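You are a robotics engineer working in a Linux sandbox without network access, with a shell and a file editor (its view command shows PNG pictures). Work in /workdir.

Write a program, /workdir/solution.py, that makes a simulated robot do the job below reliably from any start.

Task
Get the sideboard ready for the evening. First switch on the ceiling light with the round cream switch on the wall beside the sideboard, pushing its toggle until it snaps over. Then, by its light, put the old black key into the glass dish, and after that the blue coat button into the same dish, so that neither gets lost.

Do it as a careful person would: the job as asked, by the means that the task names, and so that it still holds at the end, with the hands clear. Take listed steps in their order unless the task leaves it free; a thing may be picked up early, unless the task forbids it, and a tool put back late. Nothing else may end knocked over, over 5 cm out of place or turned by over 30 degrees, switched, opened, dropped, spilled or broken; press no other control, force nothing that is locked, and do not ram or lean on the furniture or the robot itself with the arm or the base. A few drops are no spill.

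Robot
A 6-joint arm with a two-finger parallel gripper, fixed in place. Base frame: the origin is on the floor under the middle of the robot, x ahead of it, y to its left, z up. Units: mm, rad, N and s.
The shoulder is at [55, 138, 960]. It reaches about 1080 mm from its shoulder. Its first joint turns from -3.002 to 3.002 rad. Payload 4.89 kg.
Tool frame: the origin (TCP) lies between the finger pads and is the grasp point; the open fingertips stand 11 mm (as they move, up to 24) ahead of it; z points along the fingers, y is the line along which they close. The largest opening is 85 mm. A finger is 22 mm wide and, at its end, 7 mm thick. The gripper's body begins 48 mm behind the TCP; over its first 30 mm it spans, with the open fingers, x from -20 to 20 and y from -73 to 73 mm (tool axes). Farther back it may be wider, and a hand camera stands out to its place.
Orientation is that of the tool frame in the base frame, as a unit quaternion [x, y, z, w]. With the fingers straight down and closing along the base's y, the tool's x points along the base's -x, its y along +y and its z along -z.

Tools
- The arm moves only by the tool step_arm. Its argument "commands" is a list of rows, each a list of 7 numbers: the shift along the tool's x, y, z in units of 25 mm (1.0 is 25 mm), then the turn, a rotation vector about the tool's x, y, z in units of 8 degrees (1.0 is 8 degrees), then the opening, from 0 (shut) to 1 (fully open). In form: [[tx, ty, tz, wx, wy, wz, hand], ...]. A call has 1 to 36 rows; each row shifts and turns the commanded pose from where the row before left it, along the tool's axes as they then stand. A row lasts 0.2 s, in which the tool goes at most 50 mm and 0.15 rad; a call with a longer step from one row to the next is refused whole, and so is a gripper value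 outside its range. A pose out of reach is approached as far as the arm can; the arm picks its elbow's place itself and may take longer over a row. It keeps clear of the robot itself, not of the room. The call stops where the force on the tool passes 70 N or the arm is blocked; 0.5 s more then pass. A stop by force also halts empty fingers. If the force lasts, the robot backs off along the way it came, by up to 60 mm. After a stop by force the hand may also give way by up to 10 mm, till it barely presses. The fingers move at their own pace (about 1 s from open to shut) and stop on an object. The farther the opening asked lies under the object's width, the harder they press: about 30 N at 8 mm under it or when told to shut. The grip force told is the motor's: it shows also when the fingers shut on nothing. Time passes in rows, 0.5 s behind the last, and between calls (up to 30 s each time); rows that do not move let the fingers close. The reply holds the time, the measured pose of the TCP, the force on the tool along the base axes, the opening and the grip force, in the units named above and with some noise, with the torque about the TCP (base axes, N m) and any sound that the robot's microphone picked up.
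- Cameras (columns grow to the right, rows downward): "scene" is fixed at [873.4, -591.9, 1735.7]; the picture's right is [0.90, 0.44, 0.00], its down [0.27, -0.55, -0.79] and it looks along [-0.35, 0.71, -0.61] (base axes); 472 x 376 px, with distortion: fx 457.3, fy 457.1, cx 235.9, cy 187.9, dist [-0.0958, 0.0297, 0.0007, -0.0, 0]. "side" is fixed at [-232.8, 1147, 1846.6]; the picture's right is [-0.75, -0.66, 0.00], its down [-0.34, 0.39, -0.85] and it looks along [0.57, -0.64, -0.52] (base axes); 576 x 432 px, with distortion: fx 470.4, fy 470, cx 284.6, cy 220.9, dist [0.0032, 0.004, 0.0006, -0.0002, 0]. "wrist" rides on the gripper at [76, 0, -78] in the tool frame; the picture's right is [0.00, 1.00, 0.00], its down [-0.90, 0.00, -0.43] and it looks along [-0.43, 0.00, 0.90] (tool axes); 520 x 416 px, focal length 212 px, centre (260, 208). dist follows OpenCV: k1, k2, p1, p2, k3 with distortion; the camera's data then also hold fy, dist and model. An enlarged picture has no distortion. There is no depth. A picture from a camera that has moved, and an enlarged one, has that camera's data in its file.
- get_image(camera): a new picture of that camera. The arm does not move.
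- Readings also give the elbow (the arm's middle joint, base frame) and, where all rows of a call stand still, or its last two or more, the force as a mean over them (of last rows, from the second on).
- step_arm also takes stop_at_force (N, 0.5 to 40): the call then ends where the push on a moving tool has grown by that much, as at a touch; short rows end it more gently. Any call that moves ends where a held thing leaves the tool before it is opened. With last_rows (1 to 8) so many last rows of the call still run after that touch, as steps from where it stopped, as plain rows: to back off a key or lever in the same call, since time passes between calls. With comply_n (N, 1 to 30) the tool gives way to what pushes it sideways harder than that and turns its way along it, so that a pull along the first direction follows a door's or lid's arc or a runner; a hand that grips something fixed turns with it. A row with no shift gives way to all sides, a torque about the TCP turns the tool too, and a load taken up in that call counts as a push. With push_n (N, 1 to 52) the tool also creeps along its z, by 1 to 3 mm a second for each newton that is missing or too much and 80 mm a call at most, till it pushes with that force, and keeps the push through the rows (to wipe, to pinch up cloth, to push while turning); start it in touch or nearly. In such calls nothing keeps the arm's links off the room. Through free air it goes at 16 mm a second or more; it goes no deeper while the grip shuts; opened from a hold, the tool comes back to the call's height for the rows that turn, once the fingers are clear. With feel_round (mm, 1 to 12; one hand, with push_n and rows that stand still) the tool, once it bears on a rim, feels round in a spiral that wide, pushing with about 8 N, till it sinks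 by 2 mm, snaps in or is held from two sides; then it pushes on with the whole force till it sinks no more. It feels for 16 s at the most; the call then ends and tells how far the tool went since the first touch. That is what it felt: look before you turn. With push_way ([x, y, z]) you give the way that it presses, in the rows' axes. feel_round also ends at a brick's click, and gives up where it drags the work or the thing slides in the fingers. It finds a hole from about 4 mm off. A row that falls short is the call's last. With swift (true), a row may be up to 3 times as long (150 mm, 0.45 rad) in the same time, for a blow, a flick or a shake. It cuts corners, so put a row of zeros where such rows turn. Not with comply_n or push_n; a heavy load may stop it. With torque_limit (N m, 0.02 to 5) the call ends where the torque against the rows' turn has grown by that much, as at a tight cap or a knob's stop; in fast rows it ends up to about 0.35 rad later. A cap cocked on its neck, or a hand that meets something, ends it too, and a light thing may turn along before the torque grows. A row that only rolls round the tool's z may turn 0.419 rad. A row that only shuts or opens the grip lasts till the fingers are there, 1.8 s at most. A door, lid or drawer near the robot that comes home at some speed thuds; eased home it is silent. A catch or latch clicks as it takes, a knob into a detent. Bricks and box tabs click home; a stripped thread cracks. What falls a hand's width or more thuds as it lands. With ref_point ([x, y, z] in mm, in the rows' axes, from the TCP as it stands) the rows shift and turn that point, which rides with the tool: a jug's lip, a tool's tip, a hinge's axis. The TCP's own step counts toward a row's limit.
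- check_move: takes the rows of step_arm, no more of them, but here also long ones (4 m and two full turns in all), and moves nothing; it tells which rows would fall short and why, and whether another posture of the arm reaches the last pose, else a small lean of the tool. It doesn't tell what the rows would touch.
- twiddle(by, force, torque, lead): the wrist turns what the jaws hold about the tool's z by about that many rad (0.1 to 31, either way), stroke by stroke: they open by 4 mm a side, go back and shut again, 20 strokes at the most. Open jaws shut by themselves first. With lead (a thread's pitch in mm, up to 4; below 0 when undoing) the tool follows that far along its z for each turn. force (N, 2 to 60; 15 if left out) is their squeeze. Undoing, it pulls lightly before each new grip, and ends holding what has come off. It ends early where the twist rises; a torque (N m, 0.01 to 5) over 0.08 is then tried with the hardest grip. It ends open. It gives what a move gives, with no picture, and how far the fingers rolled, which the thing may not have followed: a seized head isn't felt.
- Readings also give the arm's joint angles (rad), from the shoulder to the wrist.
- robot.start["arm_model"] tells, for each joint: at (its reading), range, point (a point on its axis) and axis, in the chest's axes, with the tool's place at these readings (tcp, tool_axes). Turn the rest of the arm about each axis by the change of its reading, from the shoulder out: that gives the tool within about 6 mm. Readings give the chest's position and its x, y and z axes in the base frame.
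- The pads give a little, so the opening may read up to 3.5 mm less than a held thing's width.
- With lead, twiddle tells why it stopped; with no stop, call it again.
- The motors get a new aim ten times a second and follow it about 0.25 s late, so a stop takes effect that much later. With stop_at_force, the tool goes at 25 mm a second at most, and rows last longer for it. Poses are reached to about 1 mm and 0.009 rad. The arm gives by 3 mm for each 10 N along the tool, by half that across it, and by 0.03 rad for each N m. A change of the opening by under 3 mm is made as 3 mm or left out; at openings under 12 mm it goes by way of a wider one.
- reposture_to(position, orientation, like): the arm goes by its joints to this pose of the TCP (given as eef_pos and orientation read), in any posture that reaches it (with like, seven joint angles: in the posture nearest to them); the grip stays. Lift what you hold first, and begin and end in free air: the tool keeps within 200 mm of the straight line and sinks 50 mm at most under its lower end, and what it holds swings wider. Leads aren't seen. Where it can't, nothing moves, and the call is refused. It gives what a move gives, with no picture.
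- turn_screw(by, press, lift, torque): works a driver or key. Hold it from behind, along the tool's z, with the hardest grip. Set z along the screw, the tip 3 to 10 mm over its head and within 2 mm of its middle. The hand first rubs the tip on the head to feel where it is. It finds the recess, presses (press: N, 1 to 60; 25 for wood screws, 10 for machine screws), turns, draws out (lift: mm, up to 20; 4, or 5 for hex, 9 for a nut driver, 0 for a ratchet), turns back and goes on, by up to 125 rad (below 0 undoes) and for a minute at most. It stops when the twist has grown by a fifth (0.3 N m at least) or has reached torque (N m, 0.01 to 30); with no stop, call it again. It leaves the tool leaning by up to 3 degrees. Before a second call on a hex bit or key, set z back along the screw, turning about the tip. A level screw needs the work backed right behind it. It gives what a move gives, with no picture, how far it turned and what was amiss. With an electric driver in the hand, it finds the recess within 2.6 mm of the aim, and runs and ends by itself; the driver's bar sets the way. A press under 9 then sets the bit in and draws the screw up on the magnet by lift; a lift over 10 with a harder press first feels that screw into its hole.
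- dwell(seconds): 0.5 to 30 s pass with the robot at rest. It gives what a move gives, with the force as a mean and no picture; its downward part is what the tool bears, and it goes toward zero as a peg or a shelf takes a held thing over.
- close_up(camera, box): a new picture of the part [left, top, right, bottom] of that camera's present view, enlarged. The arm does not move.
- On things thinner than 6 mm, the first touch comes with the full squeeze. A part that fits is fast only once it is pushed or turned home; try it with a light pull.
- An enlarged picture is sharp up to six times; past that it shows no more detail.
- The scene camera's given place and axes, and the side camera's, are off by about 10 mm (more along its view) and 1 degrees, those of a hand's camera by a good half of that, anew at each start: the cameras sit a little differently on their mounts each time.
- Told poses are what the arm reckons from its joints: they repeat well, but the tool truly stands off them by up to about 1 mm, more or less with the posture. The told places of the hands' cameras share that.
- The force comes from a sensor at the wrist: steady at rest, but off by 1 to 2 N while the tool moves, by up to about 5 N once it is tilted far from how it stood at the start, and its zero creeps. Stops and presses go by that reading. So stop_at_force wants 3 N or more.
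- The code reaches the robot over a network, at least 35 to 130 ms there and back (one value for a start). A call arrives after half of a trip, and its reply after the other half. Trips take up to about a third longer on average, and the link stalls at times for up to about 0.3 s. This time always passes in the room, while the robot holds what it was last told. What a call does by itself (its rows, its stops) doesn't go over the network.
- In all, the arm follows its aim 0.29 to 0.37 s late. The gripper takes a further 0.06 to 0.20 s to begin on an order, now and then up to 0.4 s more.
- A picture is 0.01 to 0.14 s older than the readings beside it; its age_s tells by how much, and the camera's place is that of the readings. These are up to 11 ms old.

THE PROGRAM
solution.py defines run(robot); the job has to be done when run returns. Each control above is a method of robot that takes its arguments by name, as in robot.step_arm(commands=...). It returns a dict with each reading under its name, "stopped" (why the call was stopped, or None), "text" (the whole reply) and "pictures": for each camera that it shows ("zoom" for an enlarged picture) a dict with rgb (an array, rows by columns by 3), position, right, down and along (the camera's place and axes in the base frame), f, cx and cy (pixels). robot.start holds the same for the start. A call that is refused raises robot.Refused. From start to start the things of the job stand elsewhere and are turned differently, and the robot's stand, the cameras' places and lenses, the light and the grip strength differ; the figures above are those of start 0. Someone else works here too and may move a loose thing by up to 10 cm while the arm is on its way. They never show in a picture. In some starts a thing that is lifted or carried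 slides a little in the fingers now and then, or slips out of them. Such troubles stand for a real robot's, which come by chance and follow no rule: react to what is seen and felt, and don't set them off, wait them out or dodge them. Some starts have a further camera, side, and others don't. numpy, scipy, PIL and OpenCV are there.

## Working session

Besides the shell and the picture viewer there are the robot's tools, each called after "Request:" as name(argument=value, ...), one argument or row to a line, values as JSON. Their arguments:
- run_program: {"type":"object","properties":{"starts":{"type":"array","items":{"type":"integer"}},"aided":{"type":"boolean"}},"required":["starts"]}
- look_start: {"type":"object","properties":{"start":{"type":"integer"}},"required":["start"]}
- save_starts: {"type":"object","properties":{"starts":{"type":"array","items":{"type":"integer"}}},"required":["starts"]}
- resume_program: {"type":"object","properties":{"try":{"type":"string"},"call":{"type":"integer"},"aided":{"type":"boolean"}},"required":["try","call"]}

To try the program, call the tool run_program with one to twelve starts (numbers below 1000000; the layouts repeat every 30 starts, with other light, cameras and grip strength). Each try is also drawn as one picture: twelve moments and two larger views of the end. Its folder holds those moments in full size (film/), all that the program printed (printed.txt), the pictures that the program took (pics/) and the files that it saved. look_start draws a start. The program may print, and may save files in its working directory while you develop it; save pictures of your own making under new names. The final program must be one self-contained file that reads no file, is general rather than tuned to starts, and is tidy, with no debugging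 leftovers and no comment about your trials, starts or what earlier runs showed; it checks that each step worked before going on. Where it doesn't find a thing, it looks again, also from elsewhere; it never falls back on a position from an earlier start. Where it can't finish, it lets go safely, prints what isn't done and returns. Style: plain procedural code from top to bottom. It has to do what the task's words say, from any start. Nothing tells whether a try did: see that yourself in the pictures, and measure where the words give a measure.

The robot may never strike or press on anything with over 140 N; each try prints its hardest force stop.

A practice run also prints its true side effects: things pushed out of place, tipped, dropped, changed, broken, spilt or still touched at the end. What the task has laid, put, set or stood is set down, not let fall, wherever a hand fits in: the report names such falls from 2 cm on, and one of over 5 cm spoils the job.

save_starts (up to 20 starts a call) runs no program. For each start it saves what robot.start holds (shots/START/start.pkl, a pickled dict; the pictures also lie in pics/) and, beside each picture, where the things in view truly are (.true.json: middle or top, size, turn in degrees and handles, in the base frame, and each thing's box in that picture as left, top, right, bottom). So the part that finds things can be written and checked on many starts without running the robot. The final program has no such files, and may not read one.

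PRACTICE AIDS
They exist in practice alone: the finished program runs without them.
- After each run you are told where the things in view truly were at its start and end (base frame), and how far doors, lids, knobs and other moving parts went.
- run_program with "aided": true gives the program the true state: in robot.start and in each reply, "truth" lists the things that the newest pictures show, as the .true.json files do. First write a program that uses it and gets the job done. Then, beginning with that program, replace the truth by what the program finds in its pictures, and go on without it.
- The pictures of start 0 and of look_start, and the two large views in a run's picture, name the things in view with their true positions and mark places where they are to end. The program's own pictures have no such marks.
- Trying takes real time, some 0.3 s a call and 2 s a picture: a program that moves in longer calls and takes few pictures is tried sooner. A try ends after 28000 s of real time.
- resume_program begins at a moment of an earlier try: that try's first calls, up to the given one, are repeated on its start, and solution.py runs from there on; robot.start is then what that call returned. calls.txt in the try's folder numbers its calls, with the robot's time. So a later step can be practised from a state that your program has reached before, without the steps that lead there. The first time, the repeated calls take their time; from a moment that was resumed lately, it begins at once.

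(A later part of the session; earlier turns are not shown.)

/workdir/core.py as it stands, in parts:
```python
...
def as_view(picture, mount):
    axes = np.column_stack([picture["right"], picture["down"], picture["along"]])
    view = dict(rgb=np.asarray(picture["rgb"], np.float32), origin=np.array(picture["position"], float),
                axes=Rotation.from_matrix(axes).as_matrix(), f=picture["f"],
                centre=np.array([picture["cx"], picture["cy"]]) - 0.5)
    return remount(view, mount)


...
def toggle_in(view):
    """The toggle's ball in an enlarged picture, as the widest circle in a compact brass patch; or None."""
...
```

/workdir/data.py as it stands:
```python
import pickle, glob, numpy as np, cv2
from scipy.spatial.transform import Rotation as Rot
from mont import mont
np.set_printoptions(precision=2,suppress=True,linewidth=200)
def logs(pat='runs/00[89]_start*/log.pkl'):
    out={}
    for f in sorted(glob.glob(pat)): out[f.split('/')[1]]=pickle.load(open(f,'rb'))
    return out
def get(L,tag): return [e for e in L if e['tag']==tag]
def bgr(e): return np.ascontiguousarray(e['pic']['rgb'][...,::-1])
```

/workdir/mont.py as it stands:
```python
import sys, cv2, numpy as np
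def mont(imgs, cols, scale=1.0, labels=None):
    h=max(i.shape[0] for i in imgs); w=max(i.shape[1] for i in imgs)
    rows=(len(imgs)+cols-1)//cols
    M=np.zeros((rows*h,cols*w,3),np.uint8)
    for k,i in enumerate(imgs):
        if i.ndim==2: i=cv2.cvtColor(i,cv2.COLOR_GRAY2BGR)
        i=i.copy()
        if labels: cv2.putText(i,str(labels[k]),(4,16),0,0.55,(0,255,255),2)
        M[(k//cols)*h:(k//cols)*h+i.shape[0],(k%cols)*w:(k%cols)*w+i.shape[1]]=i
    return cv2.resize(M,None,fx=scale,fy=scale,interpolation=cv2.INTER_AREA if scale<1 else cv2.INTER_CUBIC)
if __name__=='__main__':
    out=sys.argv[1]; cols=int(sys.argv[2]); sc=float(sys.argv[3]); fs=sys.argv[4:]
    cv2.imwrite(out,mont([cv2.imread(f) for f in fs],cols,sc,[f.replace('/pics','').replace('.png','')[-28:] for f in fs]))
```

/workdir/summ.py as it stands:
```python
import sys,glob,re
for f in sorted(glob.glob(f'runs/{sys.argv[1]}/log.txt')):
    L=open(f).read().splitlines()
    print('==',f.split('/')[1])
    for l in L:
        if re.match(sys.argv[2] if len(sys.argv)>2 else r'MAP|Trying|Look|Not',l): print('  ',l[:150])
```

View /workdir/v/a.png

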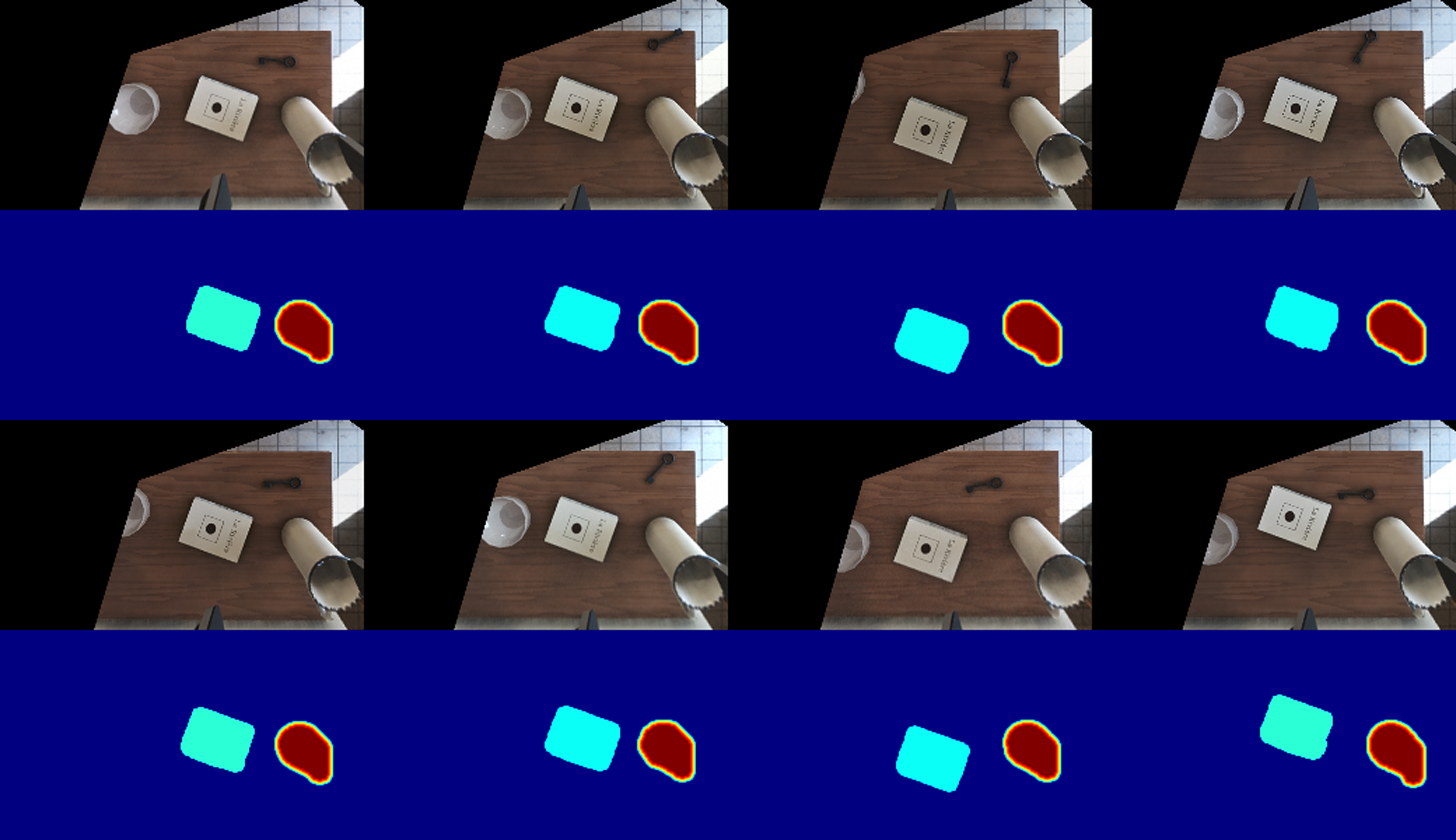

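View /workdir/runs/013_start3/film.png

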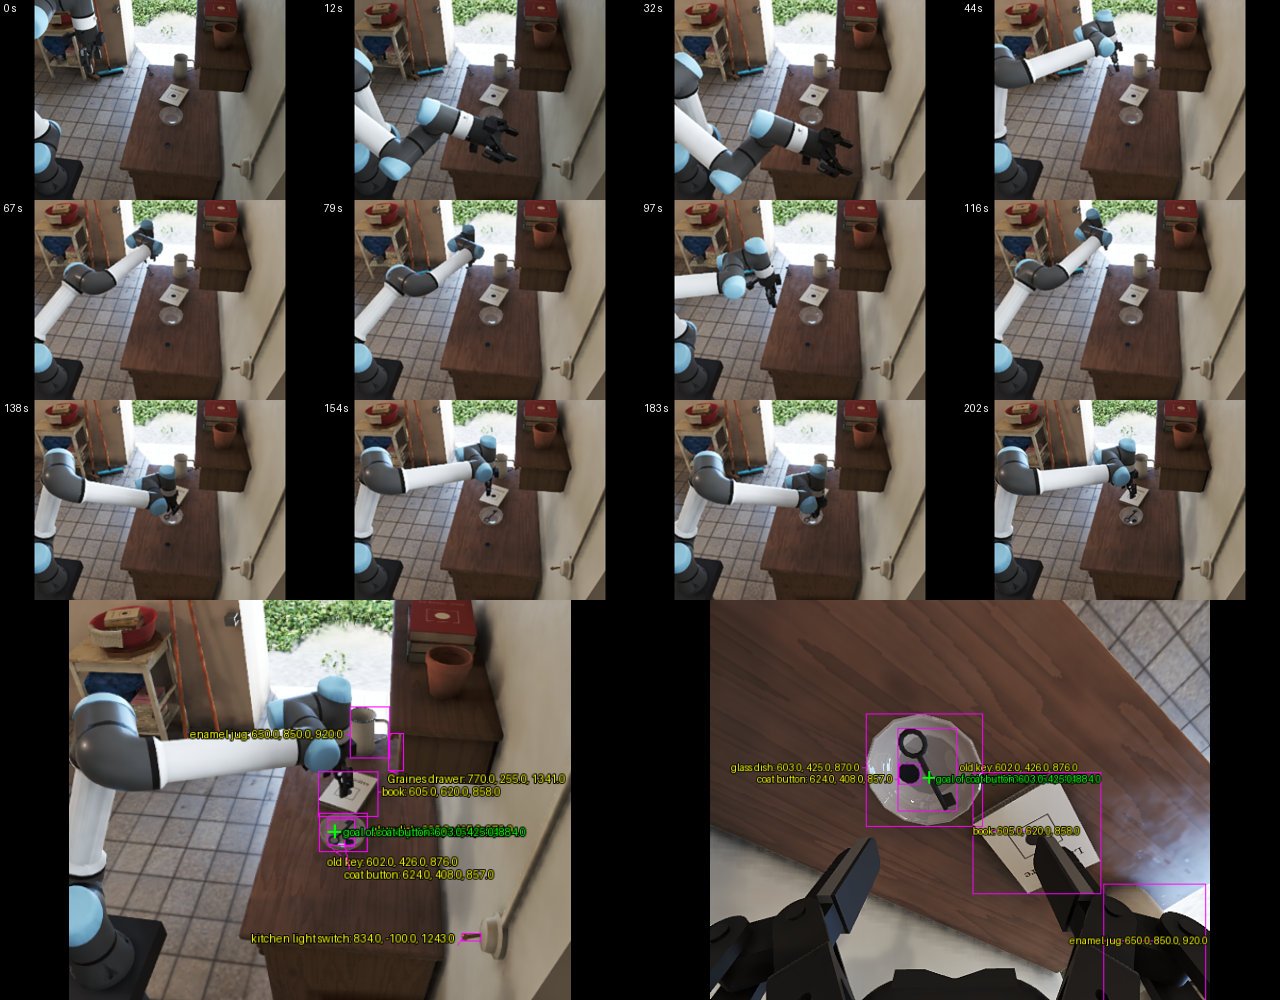

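Request:
run_program(
  starts=[10,11,12,13,14,15,16,17,18,19],
  aided=true,
)

```text
start 10: the program ran to its end; ended at 146 s after 106 calls; force stops 0; side effects: none; picture: runs/014_start10/film.png
truly, at the start (base frame, mm): kitchen light switch middle [834.0, -150.0, 1257.0], turned to 0.0 degrees (shut 0.0, open 48.0); old key middle [509.0, 757.0, 854.0], turned -57.0 degrees; glass dish middle [570.0, 423.0, 870.0], turned -90.0 degrees; coat button middle [538.0, 177.0, 852.0], turned 1.0 degrees; Graines drawer middle [770.0, 205.0, 1341.0], slid to 0.0 (shut 0.0, open 107.0)
truly, at the end (base frame, mm): kitchen light switch middle [834.0, -150.0, 1243.0], turned to 48.0 degrees (shut 0.0, open 48.0); old key middle [571.0, 424.0, 877.0], turned -108.0 degrees; glass dish middle [571.0, 424.0, 870.0], turned -90.0 degrees; coat button middle [595.0, 413.0, 857.0], turned -30.0 degrees; book middle [605.0, 583.0, 858.0], turned -20.0 degrees; enamel jug middle [650.0, 800.0, 920.0], turned -180.0 degrees; Timbres drawer middle [770.0, 505.0, 1341.0], slid to 0.0 (shut 0.0, open 107.0); Bouchons drawer middle [770.0, 355.0, 1341.0], slid to 0.0 (shut 0.0, open 107.0); Boutons drawer middle [770.0, 655.0, 1341.0], slid to 0.0 (shut 0.0, open 107.0); Graines drawer middle [770.0, 205.0, 1341.0], slid to 0.0 (shut 0.0, open 107.0)
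truly, parts that move: kitchen light switch turns from 0 (shut) to 48 (open) degrees: 0 at the start, 0 to 48 on the way, 48 at the end; Graines drawer slides from 0 (shut) to 107 (open) mm: 0 at the start, 0 to 0 on the way, 0 at the end; Bouchons drawer slides from 0 (shut) to 107 (open) mm: 0 at the start, 0 to 0 on the way, 0 at the end; Timbres drawer slides from 0 (shut) to 107 (open) mm: 0 at the start, 0 to 0 on the way, 0 at the end; Boutons drawer slides from 0 (shut) to 107 (open) mm: 0 at the start, 0 to 0 on the way, 0 at the end
Done: the light is on, and the key and the button lie in the dish.

start 11: the program ran to its end; ended at 142 s after 106 calls; force stops 0; side effects: none; picture: runs/014_start11/film.png
truly, at the start (base frame, mm): kitchen light switch middle [884.0, -150.0, 1257.0], turned to 0.0 degrees (shut 0.0, open 48.0); old key middle [494.0, 827.0, 854.0], turned -164.0 degrees; glass dish middle [579.0, 376.0, 870.0], turned -103.0 degrees; coat button middle [581.0, 219.0, 852.0], turned -46.0 degrees
truly, at the end (base frame, mm): kitchen light switch middle [884.0, -150.0, 1243.0], turned to 48.0 degrees (shut 0.0, open 48.0); old key middle [579.0, 377.0, 876.0], turned -167.0 degrees; glass dish middle [579.0, 377.0, 870.0], turned -103.0 degrees; coat button middle [569.0, 400.0, 857.0], turned 19.0 degrees; book middle [655.0, 580.0, 858.0], turned -20.0 degrees; right sideboard drawer middle [629.0, 282.0, 721.0], slid to 0.0 (shut 0.0, open 274.0); left sideboard drawer middle [628.0, 658.0, 721.0], slid to 0.0 (shut 0.0, open 274.0); enamel jug middle [700.0, 800.0, 920.0], turned -180.0 degrees; Timbres drawer middle [820.0, 505.0, 1341.0], slid to 0.0 (shut 0.0, open 107.0); Bouchons drawer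 middle [820.0, 355.0, 1341.0], slid to 0.0 (shut 0.0, open 107.0)
truly, parts that move: kitchen light switch turns from 0 (shut) to 48 (open) degrees: 0 at the start, 0 to 48 on the way, 48 at the end; Graines drawer slides from 0 (shut) to 107 (open) mm: 0 at the start, 0 to 0 on the way, 0 at the end; Bouchons drawer slides from 0 (shut) to 107 (open) mm: 0 at the start, 0 to 0 on the way, 0 at the end; right sideboard drawer slides from 0 (shut) to 274 (open) mm: 0 at the start, 0 to 0 on the way, 0 at the end; Timbres drawer slides from 0 (shut) to 107 (open) mm: 0 at the start, 0 to 0 on the way, 0 at the end; Boutons drawer slides from 0 (shut) to 107 (open) mm: 0 at the start, 0 to 0 on the way, 0 at the end; left sideboard drawer slides from 0 (shut) to 274 (open) mm: 0 at the start, 0 to 0 on the way, 0 at the end
Done: the light is on, and the key and the button lie in the dish.

start 12: the program ran to its end; ended at 141 s after 106 calls; force stops 0; side effects: none; picture: runs/014_start12/film.png
truly, at the start (base frame, mm): kitchen light switch middle [834.0, -150.0, 1257.0], turned to 0.0 degrees (shut 0.0, open 48.0); old key middle [423.0, 709.0, 854.0], turned 42.0 degrees; glass dish middle [580.0, 347.0, 870.0], turned 88.0 degrees; coat button middle [592.0, 235.0, 852.0], turned 1.0 degrees
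truly, at the end (base frame, mm): kitchen light switch middle [834.0, -150.0, 1243.0], turned to 48.0 degrees (shut 0.0, open 48.0); old key middle [581.0, 349.0, 876.0], turned 24.0 degrees; glass dish middle [580.0, 348.0, 870.0], turned 89.0 degrees; coat button middle [567.0, 370.0, 857.0], turned 91.0 degrees; book middle [670.0, 530.0, 858.0], turned -20.0 degrees; right sideboard drawer middle [579.0, 282.0, 721.0], slid to 0.0 (shut 0.0, open 274.0); left sideboard drawer middle [579.0, 658.0, 721.0], slid to 0.0 (shut 0.0, open 274.0); Bouchons drawer middle [770.0, 355.0, 1341.0], slid to 0.0 (shut 0.0, open 107.0); Timbres drawer middle [770.0, 505.0, 1341.0], slid to 0.0 (shut 0.0, open 107.0); enamel jug middle [650.0, 800.0, 920.0], turned 180.0 degrees; Graines drawer middle [770.0, 205.0, 1341.0], slid to 0.0 (shut 0.0, open 107.0)
truly, parts that move: kitchen light switch turns from 0 (shut) to 48 (open) degrees: 0 at the start, 0 to 48 on the way, 48 at the end; Graines drawer slides from 0 (shut) to 107 (open) mm: 0 at the start, 0 to 0 on the way, 0 at the end; Bouchons drawer slides from 0 (shut) to 107 (open) mm: 0 at the start, 0 to 0 on the way, 0 at the end; right sideboard drawer slides from 0 (shut) to 274 (open) mm: 0 at the start, 0 to 0 on the way, 0 at the end; Timbres drawer slides from 0 (shut) to 107 (open) mm: 0 at the start, 0 to 0 on the way, 0 at the end; Boutons drawer slides from 0 (shut) to 107 (open) mm: 0 at the start, 0 to 0 on the way, 0 at the end; left sideboard drawer slides from 0 (shut) to 274 (open) mm: 0 at the start, 0 to 0 on the way, 0 at the end
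Done: the light is on, and the key and the button lie in the dish.

start 13: the program ran to its end; ended at 143 s after 106 calls; force stops 0; side effects: none; picture: runs/014_start13/film.png
truly, at the start (base frame, mm): kitchen light switch middle [834.0, -200.0, 1257.0], turned to 0.0 degrees (shut 0.0, open 48.0); old key middle [496.0, 704.0, 854.0], turned 143.0 degrees; glass dish middle [573.0, 279.0, 870.0], turned 74.0 degrees; coat button middle [595.0, 156.0, 852.0], turned 86.0 degrees; Graines drawer middle [770.0, 155.0, 1341.0], slid to 0.0 (shut 0.0, open 107.0); clay pot middle [790.0, 180.0, 1457.0], turned -90.0 degrees
truly, at the end (base frame, mm): kitchen light switch middle [834.0, -200.0, 1243.0], turned to 48.0 degrees (shut 0.0, open 48.0); old key middle [577.0, 282.0, 877.0], turned 73.0 degrees; glass dish middle [576.0, 282.0, 870.0], turned 76.0 degrees; coat button middle [601.0, 273.0, 857.0], turned 50.0 degrees; book middle [645.0, 480.0, 858.0], turned -20.0 degrees; right sideboard drawer middle [579.0, 232.0, 721.0], slid to 0.0 (shut 0.0, open 274.0); Bouchons drawer middle [770.0, 305.0, 1341.0], slid to 0.0 (shut 0.0, open 107.0); Timbres drawer middle [770.0, 455.0, 1341.0], slid to 0.0 (shut 0.0, open 107.0); Graines drawer middle [770.0, 155.0, 1341.0], slid to 0.0 (shut 0.0, open 107.0); left sideboard drawer middle [578.0, 608.0, 721.0], slid to 0.0 (shut 0.0, open 274.0)
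truly, parts that move: kitchen light switch turns from 0 (shut) to 48 (open) degrees: 0 at the start, 0 to 48 on the way, 48 at the end; Graines drawer slides from 0 (shut) to 107 (open) mm: 0 at the start, 0 to 0 on the way, 0 at the end; Bouchons drawer slides from 0 (shut) to 107 (open) mm: 0 at the start, 0 to 0 on the way, 0 at the end; right sideboard drawer slides from 0 (shut) to 274 (open) mm: 0 at the start, 0 to 0 on the way, 0 at the end; Timbres drawer slides from 0 (shut) to 107 (open) mm: 0 at the start, 0 to 0 on the way, 0 at the end; Boutons drawer slides from 0 (shut) to 107 (open) mm: 0 at the start, 0 to 0 on the way, 0 at the end; left sideboard drawer slides from 0 (shut) to 274 (open) mm: 0 at the start, 0 to 0 on the way, 0 at the end
Done: the light is on, and the key and the button lie in the dish.

start 14: the program ran to its end; ended at 195 s after 134 calls; force stops 0; side effects: none; picture: runs/014_start14/film.png
truly, at the start (base frame, mm): kitchen light switch middle [884.0, -150.0, 1257.0], turned to 0.0 degrees (shut 0.0, open 48.0); old key middle [487.0, 722.0, 854.0], turned -125.0 degrees; glass dish middle [638.0, 326.0, 870.0], turned -114.0 degrees; coat button middle [669.0, 195.0, 852.0], turned 78.0 degrees
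truly, at the end (base frame, mm): kitchen light switch middle [884.0, -150.0, 1243.0], turned to 48.0 degrees (shut 0.0, open 48.0); old key middle [637.0, 328.0, 876.0], turned -151.0 degrees; glass dish middle [637.0, 327.0, 870.0], turned -114.0 degrees; coat button middle [625.0, 349.0, 857.0], turned -174.0 degrees; book middle [688.0, 530.0, 858.0], turned -20.0 degrees; enamel jug middle [700.0, 800.0, 920.0], turned -180.0 degrees; Graines drawer middle [820.0, 205.0, 1341.0], slid to 0.0 (shut 0.0, open 107.0)
truly, parts that move: kitchen light switch turns from 0 (shut) to 48 (open) degrees: 0 at the start, 0 to 48 on the way, 48 at the end; Graines drawer slides from 0 (shut) to 107 (open) mm: 0 at the start, 0 to 0 on the way, 0 at the end
Trying again: the key is no longer where it was.
Done: the light is on, and the key and the button lie in the dish.

start 15: the program ran to its end; ended at 147 s after 106 calls; force stops 0; side effects: none; picture: runs/014_start15/film.png
truly, at the start (base frame, mm): kitchen light switch middle [834.0, -150.0, 1257.0], turned to 0.0 degrees (shut 0.0, open 48.0); old key middle [496.0, 793.0, 854.0], turned -158.0 degrees; glass dish middle [570.0, 419.0, 870.0], turned -90.0 degrees; coat button middle [632.0, 223.0, 852.0], turned 167.0 degrees
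truly, at the end (base frame, mm): kitchen light switch middle [834.0, -150.0, 1243.0], turned to 48.0 degrees (shut 0.0, open 48.0); old key middle [570.0, 421.0, 877.0], turned -160.0 degrees; glass dish middle [570.0, 419.0, 870.0], turned -90.0 degrees; coat button middle [579.0, 396.0, 857.0], turned -103.0 degrees; book middle [605.0, 579.0, 858.0], turned -20.0 degrees; Timbres drawer middle [770.0, 505.0, 1341.0], slid to 0.0 (shut 0.0, open 107.0); Bouchons drawer middle [770.0, 355.0, 1341.0], slid to 0.0 (shut 0.0, open 107.0); enamel jug middle [650.0, 800.0, 920.0], turned -180.0 degrees; Boutons drawer middle [770.0, 655.0, 1341.0], slid to 0.0 (shut 0.0, open 107.0); Graines drawer middle [770.0, 205.0, 1341.0], slid to 0.0 (shut 0.0, open 107.0)
truly, parts that move: kitchen light switch turns from 0 (shut) to 48 (open) degrees: 0 at the start, 0 to 48 on the way, 48 at the end; Graines drawer slides from 0 (shut) to 107 (open) mm: 0 at the start, 0 to 0 on the way, 0 at the end; Bouchons drawer slides from 0 (shut) to 107 (open) mm: 0 at the start, 0 to 0 on the way, 0 at the end; Timbres drawer slides from 0 (shut) to 107 (open) mm: 0 at the start, 0 to 0 on the way, 0 at the end; Boutons drawer slides from 0 (shut) to 107 (open) mm: 0 at the start, 0 to 0 on the way, 0 at the end
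Done: the light is on, and the key and the button lie in the dish.

start 16: the program ran to its end; ended at 195 s after 138 calls; force stops 0; side effects: none; picture: runs/014_start16/film.png
truly, at the start (base frame, mm): kitchen light switch middle [834.0, -100.0, 1257.0], turned to 0.0 degrees (shut 0.0, open 48.0); old key middle [488.0, 836.0, 854.0], turned -139.0 degrees; glass dish middle [532.0, 390.0, 870.0], turned -176.0 degrees; coat button middle [633.0, 216.0, 852.0], turned -115.0 degrees
truly, at the end (base frame, mm): kitchen light switch middle [834.0, -100.0, 1243.0], turned to 48.0 degrees (shut 0.0, open 48.0); old key middle [532.0, 392.0, 877.0], turned -168.0 degrees; glass dish middle [532.0, 391.0, 870.0], turned -178.0 degrees; coat button middle [531.0, 415.0, 857.0], turned -23.0 degrees; book middle [650.0, 580.0, 858.0], turned -20.0 degrees; right sideboard drawer middle [579.0, 332.0, 721.0], slid to 0.0 (shut 0.0, open 274.0); left sideboard drawer middle [579.0, 708.0, 721.0], slid to 0.0 (shut 0.0, open 274.0); Bouchons drawer middle [770.0, 405.0, 1341.0], slid to 0.0 (shut 0.0, open 107.0); Timbres drawer middle [770.0, 555.0, 1341.0], slid to 0.0 (shut 0.0, open 107.0); enamel jug middle [650.0, 850.0, 920.0], turned 180.0 degrees
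truly, parts that move: kitchen light switch turns from 0 (shut) to 48 (open) degrees: 0 at the start, 0 to 48 on the way, 48 at the end; Graines drawer slides from 0 (shut) to 107 (open) mm: 0 at the start, 0 to 0 on the way, 0 at the end; Bouchons drawer slides from 0 (shut) to 107 (open) mm: 0 at the start, 0 to 0 on the way, 0 at the end; right sideboard drawer slides from 0 (shut) to 274 (open) mm: 0 at the start, 0 to 0 on the way, 0 at the end; Timbres drawer slides from 0 (shut) to 107 (open) mm: 0 at the start, 0 to 0 on the way, 0 at the end; Boutons drawer slides from 0 (shut) to 107 (open) mm: 0 at the start, 0 to 0 on the way, 0 at the end; left sideboard drawer slides from 0 (shut) to 274 (open) mm: 0 at the start, 0 to 0 on the way, 0 at the end
Trying again: stopped in row 4: the held thing left the tool; the commanded pose is now th
Done: the light is on, and the key and the button lie in the dish.

start 17: the program ran to its end; ended at 142 s after 106 calls; force stops 0; side effects: none; picture: runs/014_start17/film.png
truly, at the start (base frame, mm): kitchen light switch middle [834.0, -150.0, 1257.0], turned to 0.0 degrees (shut 0.0, open 48.0); old key middle [419.0, 718.0, 854.0], turned -96.0 degrees; glass dish middle [560.0, 311.0, 870.0], turned 76.0 degrees; coat button middle [573.0, 187.0, 852.0], turned 90.0 degrees; Graines drawer middle [770.0, 205.0, 1341.0], slid to 0.0 (shut 0.0, open 107.0); clay pot middle [790.0, 230.0, 1457.0], turned -90.0 degrees
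truly, at the end (base frame, mm): kitchen light switch middle [834.0, -150.0, 1243.0], turned to 48.0 degrees (shut 0.0, open 48.0); old key middle [561.0, 311.0, 877.0], turned -137.0 degrees; glass dish middle [561.0, 311.0, 870.0], turned 77.0 degrees; coat button middle [579.0, 292.0, 857.0], turned 22.0 degrees; book middle [653.0, 530.0, 858.0], turned -20.0 degrees; Bouchons drawer middle [770.0, 355.0, 1341.0], slid to 0.0 (shut 0.0, open 107.0); Graines drawer middle [770.0, 205.0, 1341.0], slid to 0.0 (shut 0.0, open 107.0); Timbres drawer middle [770.0, 505.0, 1341.0], slid to 0.0 (shut 0.0, open 107.0)
truly, parts that move: kitchen light switch turns from 0 (shut) to 48 (open) degrees: 0 at the start, 0 to 48 on the way, 48 at the end; Graines drawer slides from 0 (shut) to 107 (open) mm: 0 at the start, 0 to 0 on the way, 0 at the end; Bouchons drawer slides from 0 (shut) to 107 (open) mm: 0 at the start, 0 to 0 on the way, 0 at the end; Timbres drawer slides from 0 (shut) to 107 (open) mm: 0 at the start, 0 to 0 on the way, 0 at the end; Boutons drawer slides from 0 (shut) to 107 (open) mm: 0 at the start, 0 to 0 on the way, 0 at the end
Done: the light is on, and the key and the button lie in the dish.

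start 18: the program ran to its end; ended at 160 s after 122 calls; force stops 0; side effects: none; picture: runs/014_start18/film.png
truly, at the start (base frame, mm): kitchen light switch middle [834.0, -150.0, 1257.0], turned to 0.0 degrees (shut 0.0, open 48.0); old key middle [494.0, 797.0, 854.0], turned 137.0 degrees; glass dish middle [586.0, 371.0, 870.0], turned 156.0 degrees; coat button middle [638.0, 184.0, 852.0], turned -86.0 degrees
truly, at the end (base frame, mm): kitchen light switch middle [834.0, -150.0, 1243.0], turned to 48.0 degrees (shut 0.0, open 48.0); old key middle [588.0, 375.0, 877.0], turned 75.0 degrees; glass dish middle [587.0, 375.0, 870.0], turned 158.0 degrees; coat button middle [612.0, 367.0, 857.0], turned -117.0 degrees; book middle [605.0, 570.0, 858.0], turned -20.0 degrees; right sideboard drawer middle [579.0, 282.0, 721.0], slid to 0.0 (shut 0.0, open 274.0); Bouchons drawer middle [770.0, 355.0, 1341.0], slid to 0.0 (shut 0.0, open 107.0); Timbres drawer middle [770.0, 505.0, 1341.0], slid to 0.0 (shut 0.0, open 107.0); left sideboard drawer middle [579.0, 658.0, 721.0], slid to 0.0 (shut 0.0, open 274.0); enamel jug middle [650.0, 800.0, 920.0], turned 180.0 degrees; Graines drawer middle [770.0, 205.0, 1341.0], slid to 0.0 (shut 0.0, open 107.0); Boutons drawer middle [770.0, 655.0, 1341.0], slid to 0.0 (shut 0.0, open 107.0)
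truly, parts that move: kitchen light switch turns from 0 (shut) to 48 (open) degrees: 0 at the start, 0 to 48 on the way, 48 at the end; Graines drawer slides from 0 (shut) to 107 (open) mm: 0 at the start, 0 to 0 on the way, 0 at the end; Bouchons drawer slides from 0 (shut) to 107 (open) mm: 0 at the start, 0 to 0 on the way, 0 at the end; right sideboard drawer slides from 0 (shut) to 274 (open) mm: 0 at the start, 0 to 0 on the way, 0 at the end; Timbres drawer slides from 0 (shut) to 107 (open) mm: 0 at the start, 0 to 0 on the way, 0 at the end; Boutons drawer slides from 0 (shut) to 107 (open) mm: 0 at the start, 0 to 0 on the way, 0 at the end; left sideboard drawer slides from 0 (shut) to 274 (open) mm: 0 at the start, 0 to 0 on the way, 0 at the end
Looking again: the light switch was not found.
Done: the light is on, and the key and the button lie in the dish.

start 19: the program ran to its end; ended at 144 s after 106 calls; force stops 0; side effects: none; picture: runs/014_start19/film.png
truly, at the start (base frame, mm): kitchen light switch middle [834.0, -150.0, 1257.0], turned to 0.0 degrees (shut 0.0, open 48.0); old key middle [436.0, 727.0, 854.0], turned 70.0 degrees; glass dish middle [634.0, 345.0, 870.0], turned -68.0 degrees; coat button middle [588.0, 189.0, 852.0], turned -22.0 degrees
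truly, at the end (base frame, mm): kitchen light switch middle [834.0, -150.0, 1243.0], turned to 48.0 degrees (shut 0.0, open 48.0); old key middle [634.0, 344.0, 877.0], turned 35.0 degrees; glass dish middle [634.0, 344.0, 870.0], turned -68.0 degrees; coat button middle [644.0, 322.0, 857.0], turned -88.0 degrees; book middle [605.0, 559.0, 858.0], turned -20.0 degrees; right sideboard drawer middle [579.0, 282.0, 721.0], slid to 0.0 (shut 0.0, open 274.0); Bouchons drawer middle [770.0, 355.0, 1341.0], slid to 0.0 (shut 0.0, open 107.0); Timbres drawer middle [770.0, 505.0, 1341.0], slid to 0.0 (shut 0.0, open 107.0); Graines drawer middle [770.0, 205.0, 1341.0], slid to 0.0 (shut 0.0, open 107.0); left sideboard drawer middle [579.0, 658.0, 721.0], slid to 0.0 (shut 0.0, open 274.0)
truly, parts that move: kitchen light switch turns from 0 (shut) to 48 (open) degrees: 0 at the start, 0 to 48 on the way, 48 at the end; Graines drawer slides from 0 (shut) to 107 (open) mm: 0 at the start, 0 to 0 on the way, 0 at the end; Bouchons drawer slides from 0 (shut) to 107 (open) mm: 0 at the start, 0 to 0 on the way, 0 at the end; right sideboard drawer slides from 0 (shut) to 274 (open) mm: 0 at the start, 0 to 0 on the way, 0 at the end; Timbres drawer slides from 0 (shut) to 107 (open) mm: 0 at the start, 0 to 0 on the way, 0 at the end; Boutons drawer slides from 0 (shut) to 107 (open) mm: 0 at the start, 0 to 0 on the way, 0 at the end; left sideboard drawer slides from 0 (shut) to 274 (open) mm: 0 at the start, 0 to 0 on the way, 0 at the end
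Done: the light is on, and the key and the button lie in the dish.
```

```bash
cd /workdir && head -14 runs/014_start18/log.txt | cut -c1-120; sed -n '/^INHAND/,+6p' runs/014_start13/log.txt | cut -c1-130; cat > t17.py <<'E'
from data import *
from core import *
L=logs('runs/014_start18/log.pkl')['014_start18']
cv2.imwrite('v/a.png',mont([bgr(e) for e in L[:16]],4,0.7))
for e in L[:16]:
    if e['pic']['f']>300: t=toggle_in(as_view(e['pic'],np.zeros(6))); print(e['n'],t and (t['pixel'],t['radius']))
E
python3 t17.py
```

```text
  1 find_switch/sight_toggle 2.5 [ 470.   -99.9 1310.2] w 85.1 0.2 F [0.8, -0.9, 2.5]  
SIGHT (array([259.5, 214.5]), 10.0, array([ 0. ,  3.7, -4.8]))
  5 find_switch/sight_toggle 5.4 [ 469.9 -230.1 1309.8] w 85.1 0.0 F [0.6, 0.5, 2.8]  
SIGHT (array([311. , 180.4]), 50.0, array([ 0. ,  9.3, -1.1]))
  9 find_switch/sight_toggle 8.9 [ 469.9   30.8 1310.3] w 85.1 0.1 F [1.4, -0.9, 2.9]  
SIGHT (array([235.3, 215.8]), 54.1, array([ 0.,  0., -0.]))
  13 find_switch/sight_toggle 13.2 [ 470.6 -360.9 1311. ] w 85.1 0.1 F [0.9, 0.1, 3.4]  
SIGHT (array([267.1, 220.4]), 49.6, array([-0. ,  9.5, -1.2]))
Looking again: the light switch was not found.
  17 find_switch/sight_toggle 16.6 [ 468.3  -99.6 1379.7] w 85.1 0.0 F [0.5, -0.6, 2.6]  
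SIGHT (array([261.2, 214.2]), 10.0, array([-0. ,  2.8, -0.7]))
  21 find_switch/sight_toggle 19.5 [ 470.8 -230.1 1379.5] w 85.1 0.0 F [1.0, -0.3, 2.5]  
SIGHT (array([260.6, 214.6]), 11.2, array([ 0. ,  0.4, -1. ]))
  25 find_switch/sight_toggle 23.0 [ 708.3 -200.  1281.5] w 85.1 0.1 F [1.2, -0.8, 3.3]  
INHAND [-0.   0.  18.9] -1.2501663923720552
  60 lay_down/carry 77.2 [495.2 704.  920.3] w 32.0 22.1 F [0.3, -0.2, -0.8]  
  61 lay_down/carry 81.6 [575.7 281.6 923.1] w 32.0 22.9 F [0.2, 0.5, -0.8]  
FIND dish 1 0.64 [572.4 279.  888.7] yaw 0 tilt 0 ERR [-0.6  0.  -2.3] 74.0 0
  64 lay_down/feel 85.4 [576.2 281.8 897.1] w 32.0 22.8 F [0.0, -0.4, -0.2] row 11: the force on the tool changed b 
  65 lay_down/set_opening 87.1 [576.2 281.8 897.2] w 42.0 0.0 F [0.6, 0.5, -0.1]  
  67 let_go/rise 89.5 [576.  281.8 952.7] w 42.0 0.1 F [-0.1, 0.1, -0.4]  
INHAND [ 0.6 -0.  22.4] 0.0
  91 lay_down/carry 123.3 [594.5 156.4 921. ] w 28.0 22.7 F [0.2, 0.1, -0.3]  
  92 lay_down/carry 125.0 [607.4 271.4 923.3] w 28.0 23.2 F [0.3, -0.1, -0.2]  
FIND dish 1 0.76 [574.6 281.6 889.1] yaw 0 tilt 0 ERR [-0.4  0.6 -1.9] 75.0 0
  95 lay_down/feel 129.4 [607.6 271.  890.6] w 28.0 22.9 F [-0.4, 0.7, 0.7] row 14: the force on the tool changed b 
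  96 lay_down/set_opening 131.1 [607.5 270.8 890.9] w 38.4 0.0 F [-0.4, -0.4, 1.6]  
  98 let_go/rise 133.5 [607.4 270.9 952.3] w 38.4 0.0 F [0.6, 0.2, -0.1]  
4 (array([259.45, 214.45]), np.float32(10.0))
8 (array([311.01, 180.41]), np.float32(50.01))
12 (array([235.32, 215.81]), np.float32(54.129475))
16 (array([267.05, 220.42]), np.float32(49.648766))
20 (array([261.19, 214.19]), np.float32(10.049875))
24 (array([260.6 , 214.55]), np.float32(11.18034))
28 (array([268.02, 216.71]), np.float32(28.01785))
32 (array([269.43, 214.29]), np.float32(29.15476))
```

View /workdir/v/a.png

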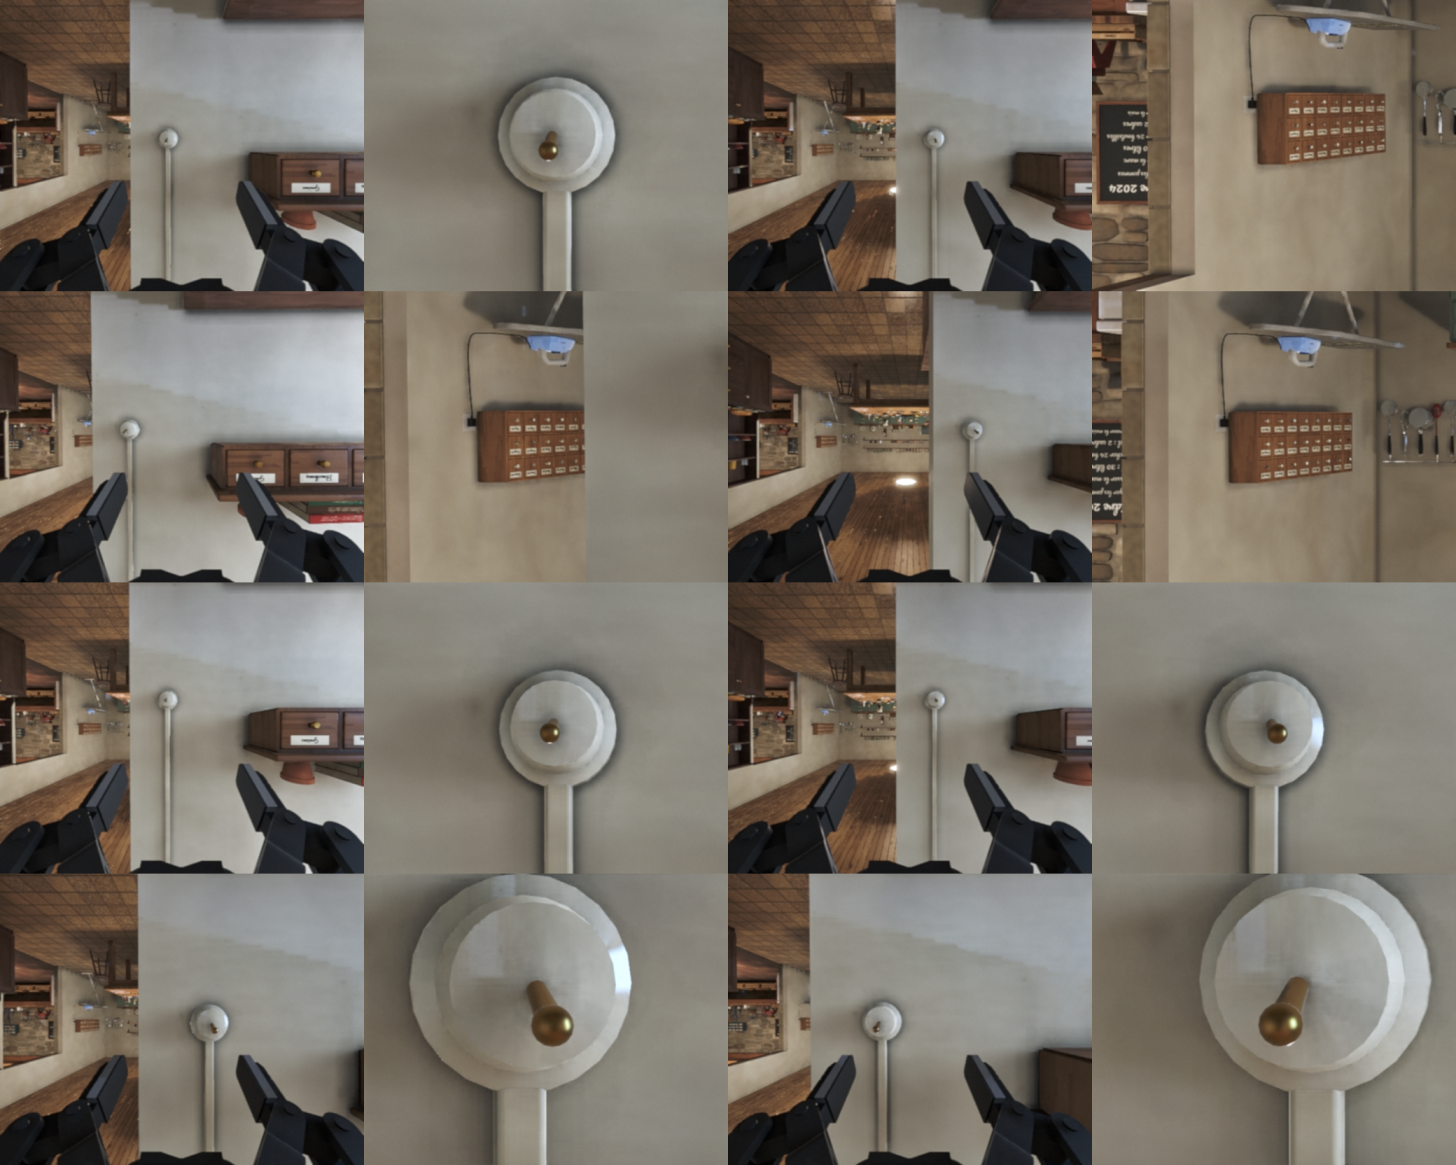

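```bash
cd /workdir && cat > stats.py <<'E'
import sys,glob,re,collections,numpy as np
np.set_printoptions(precision=2,suppress=True,linewidth=200)
S=collections.defaultdict(list)
for p in sys.argv[1:]:
  for f in sorted(glob.glob(f'runs/{p}/log.txt')):
    held=''
    for l in open(f):
        if l.startswith('INHAND'): held=last
        m=re.match(r'FIND (\w+) (\d) ([\d.]+) .*ERR \[(.*?)\]',l)
        if m:
            if m[1]!='dish': last=m[1]
            S[m[1],m[2],held if m[1]=='dish' and m[2]=='1' else ''].append([float(m[3])]+[float(x) for x in m[4].split()])
for k,v in sorted(S.items()):
    v=np.array(v); v=v[np.abs(v[:,1:3]).max(1)<30]
    print(k,len(v),'score',np.percentile(v[:,0],[0,10,50]),'mean',v[:,1:].mean(0),'sd',v[:,1:].std(0),'max lateral',np.linalg.norm(v[:,1:3],axis=1).max().round(1))
E
python3 stats.py '013*' '014*'; python3 summ.py '014_start1[46]' 'FIND|Trying|GRIP'
```

```text
('button', '1', '') 18 score [0.86 0.88 0.89] mean [ 0.27  0.3  -2.37] sd [0.74 0.52 1.05] max lateral 1.9
('button', '2', '') 36 score [0.74 0.77 0.81] mean [ 1.23  0.55 -4.35] sd [0.87 0.56 0.95] max lateral 2.9
('button', '4', '') 19 score [0.63 0.69 0.75] mean [ 2.06  0.58 -4.09] sd [1.02 0.79 1.18] max lateral 4.0
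('dish', '1', 'button') 17 score [0.45 0.67 0.76] mean [ 0.31 -0.22 -2.39] sd [1.19 1.   0.84] max lateral 4.9
('dish', '1', 'key') 18 score [0.53 0.58 0.64] mean [ 0.17 -0.   -2.38] sd [0.9  0.42 1.05] max lateral 1.6
('dish', '2', '') 36 score [0.71 0.79 0.89] mean [-0.03  0.04 -2.36] sd [1.06 0.59 0.9 ] max lateral 2.3
('dish', '4', '') 22 score [0.68 0.71 0.77] mean [ 0.23  0.8  -2.48] sd [1.04 0.77 1.03] max lateral 2.9
('key', '1', '') 20 score [0.69 0.7  0.73] mean [ 0.66  0.42 -1.91] sd [0.81 0.83 1.07] max lateral 2.4
('key', '2', '') 39 score [0.65 0.67 0.72] mean [ 0.66  0.5  -2.68] sd [0.9  0.62 1.04] max lateral 2.6
('key', '4', '') 21 score [0.58 0.61 0.64] mean [ 1.27 -0.05 -2.11] sd [1.34 0.8  1.42] max lateral 3.5
== 014_start14
   FIND dish 4 0.79 [637.9 326.9 888.6] yaw 0 tilt 0 ERR [-0.1  0.9 -2.4] -114.0 0
   FIND key 4 0.66 [488.2 723.4 849.5] yaw -125 tilt -1 ERR [ 1.2  1.4 -5. ] -125.0 0
   FIND key 2 0.7 [487.  722.4 852. ] yaw -125 tilt 1 ERR [-0.   0.4 -2.5] -125.0 0
   GRIP [487.  722.4 869. ] z [-0.  0.] swivel -4
   FIND key 1 -0.0 [487.  722.4 852.1] yaw -125 tilt 1 ERR [-62.  -19.6  -2.4] -125.0 0
   Trying again: the key is no longer where it was.
   FIND dish 4 0.75 [636.9 327.3 889.2] yaw 0 tilt 0 ERR [-1.1  1.3 -1.8] -114.0 0
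   FIND key 4 0.61 [549.3 742.6 851.8] yaw -125 tilt 0 ERR [ 0.3  0.6 -2.7] -125.0 0
   FIND key 2 0.68 [549.4 743.2 851.8] yaw -125 tilt 1 ERR [ 0.4  1.2 -2.7] -125.0 0
   GRIP [549.4 743.2 869.5] z [-0.  0.] swivel -2
   FIND key 1 0.69 [548.8 742.1 852.7] yaw -125 tilt 1 ERR [-0.2  0.1 -1.8] -125.0 0
   GRIP [548.8 742.1 869.5] z [-0.  0.] swivel -2
   FIND dish 1 0.66 [637.9 326.5 889.2] yaw 0 tilt 0 ERR [-0.1  0.5 -1.8] -114.0 0
   FIND dish 2 0.91 [637.7 326.5 888.4] yaw 0 tilt 0 ERR [-0.3  0.5 -2.6] -114.0 0
   FIND key 2 0.79 [637.8 327.9 872.8] yaw -151 tilt 0 ERR [ 0.8 -0.1 -3.7] -151.0 2
   FIND button 4 0.63 [669.6 197.  849.2] yaw 0 tilt 0 ERR [ 0.6  2.  -3.3] 78.0 0
   FIND button 2 0.74 [669.5 195.5 848.1] yaw 0 tilt 0 ERR [ 0.5  0.5 -4.4] 78.0 0
   GRIP [669.5 195.5 870.2] z [-0.  0.] swivel 0
   FIND button 1 0.86 [667.8 195.2 850.7] yaw 0 tilt 0 ERR [-1.2  0.2 -1.8] 78.0 0
   GRIP [667.8 195.2 870.2] z [-0.  0.] swivel 0
   FIND dish 1 0.73 [637.3 326.5 888.4] yaw 0 tilt 0 ERR [-0.7  0.5 -2.6] -114.0 0
   FIND dish 2 0.91 [636.8 327.  888.3] yaw 0 tilt 0 ERR [-0.2  0.  -2.7] -114.0 0
   FIND button 2 0.77 [626.2 349.3 852. ] yaw 0 tilt 0 ERR [ 1.2  0.3 -5.5] -174.0 0
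== 014_start16
   FIND dish 4 0.8 [531.8 390.  886.7] yaw 0 tilt 0 ERR [-0.2  0.  -4.3] -176.0 0
   FIND key 4 0.62 [487.1 835.6 851.1] yaw -138 tilt 1 ERR [-0.9 -0.4 -3.4] -139.0 0
   FIND key 2 0.72 [488.5 837.4 851. ] yaw -138 tilt 0 ERR [ 0.5  1.4 -3.5] -139.0 0
   GRIP [480.3 829.6 869.4] z [-6.  1.] swivel -21
   FIND key 1 0.72 [487.8 837.1 851. ] yaw -139 tilt 0 ERR [-0.2  1.1 -3.5] -139.0 0
   GRIP [479.5 829.4 869.4] z [-6.  1.] swivel -22
   Trying again: stopped in row 4: the held thing left the tool; the commanded pose is now the measured one.
   FIND dish 4 0.79 [531.2 390.6 886.8] yaw 0 tilt 0 ERR [-0.8  0.6 -4.2] -176.0 0
   FIND key 4 0.62 [480.8 837.6 850.7] yaw -169 tilt 1 ERR [-0.2 -0.4 -3.8] -169.0 0
   FIND key 2 0.73 [482.1 838.8 850.5] yaw -169 tilt 0 ERR [ 1.1  0.8 -4. ] -169.0 0
   GRIP [470.5 835.8 869.8] z [-8.  2.] swivel -53
   FIND key 1 0.74 [481.6 838.  850.5] yaw -169 tilt 0 ERR [ 0.6 -0.  -4. ] -169.0 0
   GRIP [470.  835.  869.8] z [-8.  2.] swivel -53
   FIND dish 1 0.61 [530.4 390.  886.8] yaw 0 tilt 0 ERR [-1.6 -0.  -4.2] -176.0 0
   FIND dish 2 0.9 [531.1 390.4 886.8] yaw 0 tilt 0 ERR [-0.9  0.4 -4.2] -177.0 0
   FIND key 2 0.79 [531.3 391.5 872.9] yaw -167 tilt 0 ERR [ 0.3  0.5 -4.6] -167.0 0
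   FIND button 4 0.68 [634.9 216.8 846.1] yaw 0 tilt 0 ERR [ 1.9  0.8 -6.4] -115.0 0
   FIND button 2 0.78 [633.2 216.8 847.5] yaw 0 tilt 0 ERR [ 0.2  0.8 -5. ] -115.0 0
   GRIP [633.2 216.8 867.8] z [-0.  0.] swivel 0
   FIND button 1 0.91 [633.1 216.8 848.3] yaw 0 tilt 0 ERR [ 0.1  0.8 -4.2] -115.0 0
   GRIP [633.1 216.8 867.8] z [-0. -0.] swivel 0
   FIND dish 1 0.76 [531.5 390.6 886.8] yaw 0 tilt 0 ERR [-0.5  0.6 -4.2] -177.0 0
   FIND dish 2 0.9 [531.7 391.2 886.8] yaw 0 tilt 0 ERR [-0.3  0.2 -4.2] -178.0 0
   FIND button 2 0.81 [531.5 415.4 851.7] yaw 0 tilt 0 ERR [ 0.5  0.4 -5.8] -23.0 0
```

```bash
cd /workdir && grep -E 'FIND dish|GRIP|INHAND' runs/014_start13/log.txt | cut -c1-130; grep -A2 '^INHAND' runs/01[34]_*/log.txt | grep -A0 carry | awk 'NR%1==0' | head -0; python3 - <<'E'
import glob,re,numpy as np
# distance between end of key carry and the surveyed dish
for f in sorted(glob.glob('/workdir/runs/01[34]_*/log.txt')):
    L=open(f).read().splitlines()
    i=[k for k,l in enumerate(L) if l.startswith('FIND dish 1')][0]
    d=[l for l in L[:i] if l.startswith('FIND dish 4')][-1]; h=[l for l in L[:i] if l.startswith('INHAND')][-1]
    v=lambda l:np.array(re.search(r'\[(.*?)\]',l)[1].split(),float)
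    print(f[-19:-8],(v(L[i+1])-v(d))[:2].round(1),(v(L[i-1])-v(d))[:2].round(1),h[:40])
E
```

```text
FIND dish 4 0.8 [572.8 280.6 888.7] yaw 0 tilt 0 ERR [-0.2  1.6 -2.3] 74.0 0
GRIP [494.8 704.5 870.1] z [-0.  0.] swivel 85
GRIP [495.5 704.2 870.1] z [-0. -0.] swivel 85
INHAND [-0.   0.  18.9] -1.2501663923720552
FIND dish 1 0.64 [572.4 279.  888.7] yaw 0 tilt 0 ERR [-0.6  0.  -2.3] 74.0 0
FIND dish 2 0.92 [573.7 282.1 889.1] yaw 0 tilt 0 ERR [-1.3  1.1 -1.9] 75.0 0
GRIP [595.9 157.4 869.7] z [-0.  0.] swivel 0
GRIP [594.8 156.8 869.7] z [-0.  0.] swivel 0
INHAND [ 0.6 -0.  22.4] 0.0
FIND dish 1 0.76 [574.6 281.6 889.1] yaw 0 tilt 0 ERR [-0.4  0.6 -1.9] 75.0 0
FIND dish 2 0.92 [575.2 282.1 889. ] yaw 0 tilt 0 ERR [-0.8  0.1 -2. ] 76.0 0
/013_start0 [1.7 0.2] [ 1.8 -0.2] INHAND [ 0.3 -0.  18.8] 0.39329989438065
/013_start3 [-1.  -2.2] [-2.5 -2.1] INHAND [ 0.3  0.  19.4] 6.40729176545953
/013_start4 [0.9 0.5] [ 1.2 -0.2] INHAND [ 0.3 -0.  18.7] 0.07393424234197
/013_start5 [-0.4 -0.8] [-0.2 -0.7] INHAND [-0.4 -0.  19.1] -0.2458643284790
/013_start6 [-0.1  0. ] [0.1 0.1] INHAND [-0.1  0.  18.3] 0.34109927445622
/013_start7 [-0.1 -1.1] [-0.3 -0.9] INHAND [-0.8  0.  18.4] 0.36301366385927
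/013_start8 [0.6 0.3] [0.2 0.2] INHAND [-0.3 -0.  19.1] 0.55334694041245
/013_start9 [1.7 0.6] [2.1 0.6] INHAND [ 0.6 -0.  18.6] 0.53161055451803
014_start10 [-0.3  1.1] [0.4 1.1] INHAND [-0.4 -0.  20.7] -5.0889135479206
014_start11 [-12.8  -2.4] [-13.8  -2.7] INHAND [-9.4 -0.  22.5] 8.55325030383585
014_start12 [0.6 0.5] [0.7 0.6] INHAND [ 0.9  0.  18.7] 1.19180856899166
014_start13 [3.4 1.2] [2.9 1. ] INHAND [-0.   0.  18.9] -1.2501663923720
014_start14 [ 1.  -0.3] [ 0.1 -0.5] INHAND [ 0.2 -0.  19. ] 0.81475225010916
014_start15 [-0.6  0.1] [-0.3 -0.3] INHAND [-0.4  0.  18.5] 2.50009403288352
014_start16 [-11.9  -2.3] [-12.5  -2. ] INHAND [-9.   0.  23.2] 8.22077627401695
014_start17 [0.  0.4] [-0.4 -0.3] INHAND [-0.2  0.  20.4] 0.42861465283241
014_start18 [1.1 0.1] [0.8 0. ] INHAND [ 0.2 -0.  18.1] 0.72658088192502
014_start19 [-0.5 -0.5] [-1.1  0.4] INHAND [-0.3  0.  17.1] -0.4856315301149
```

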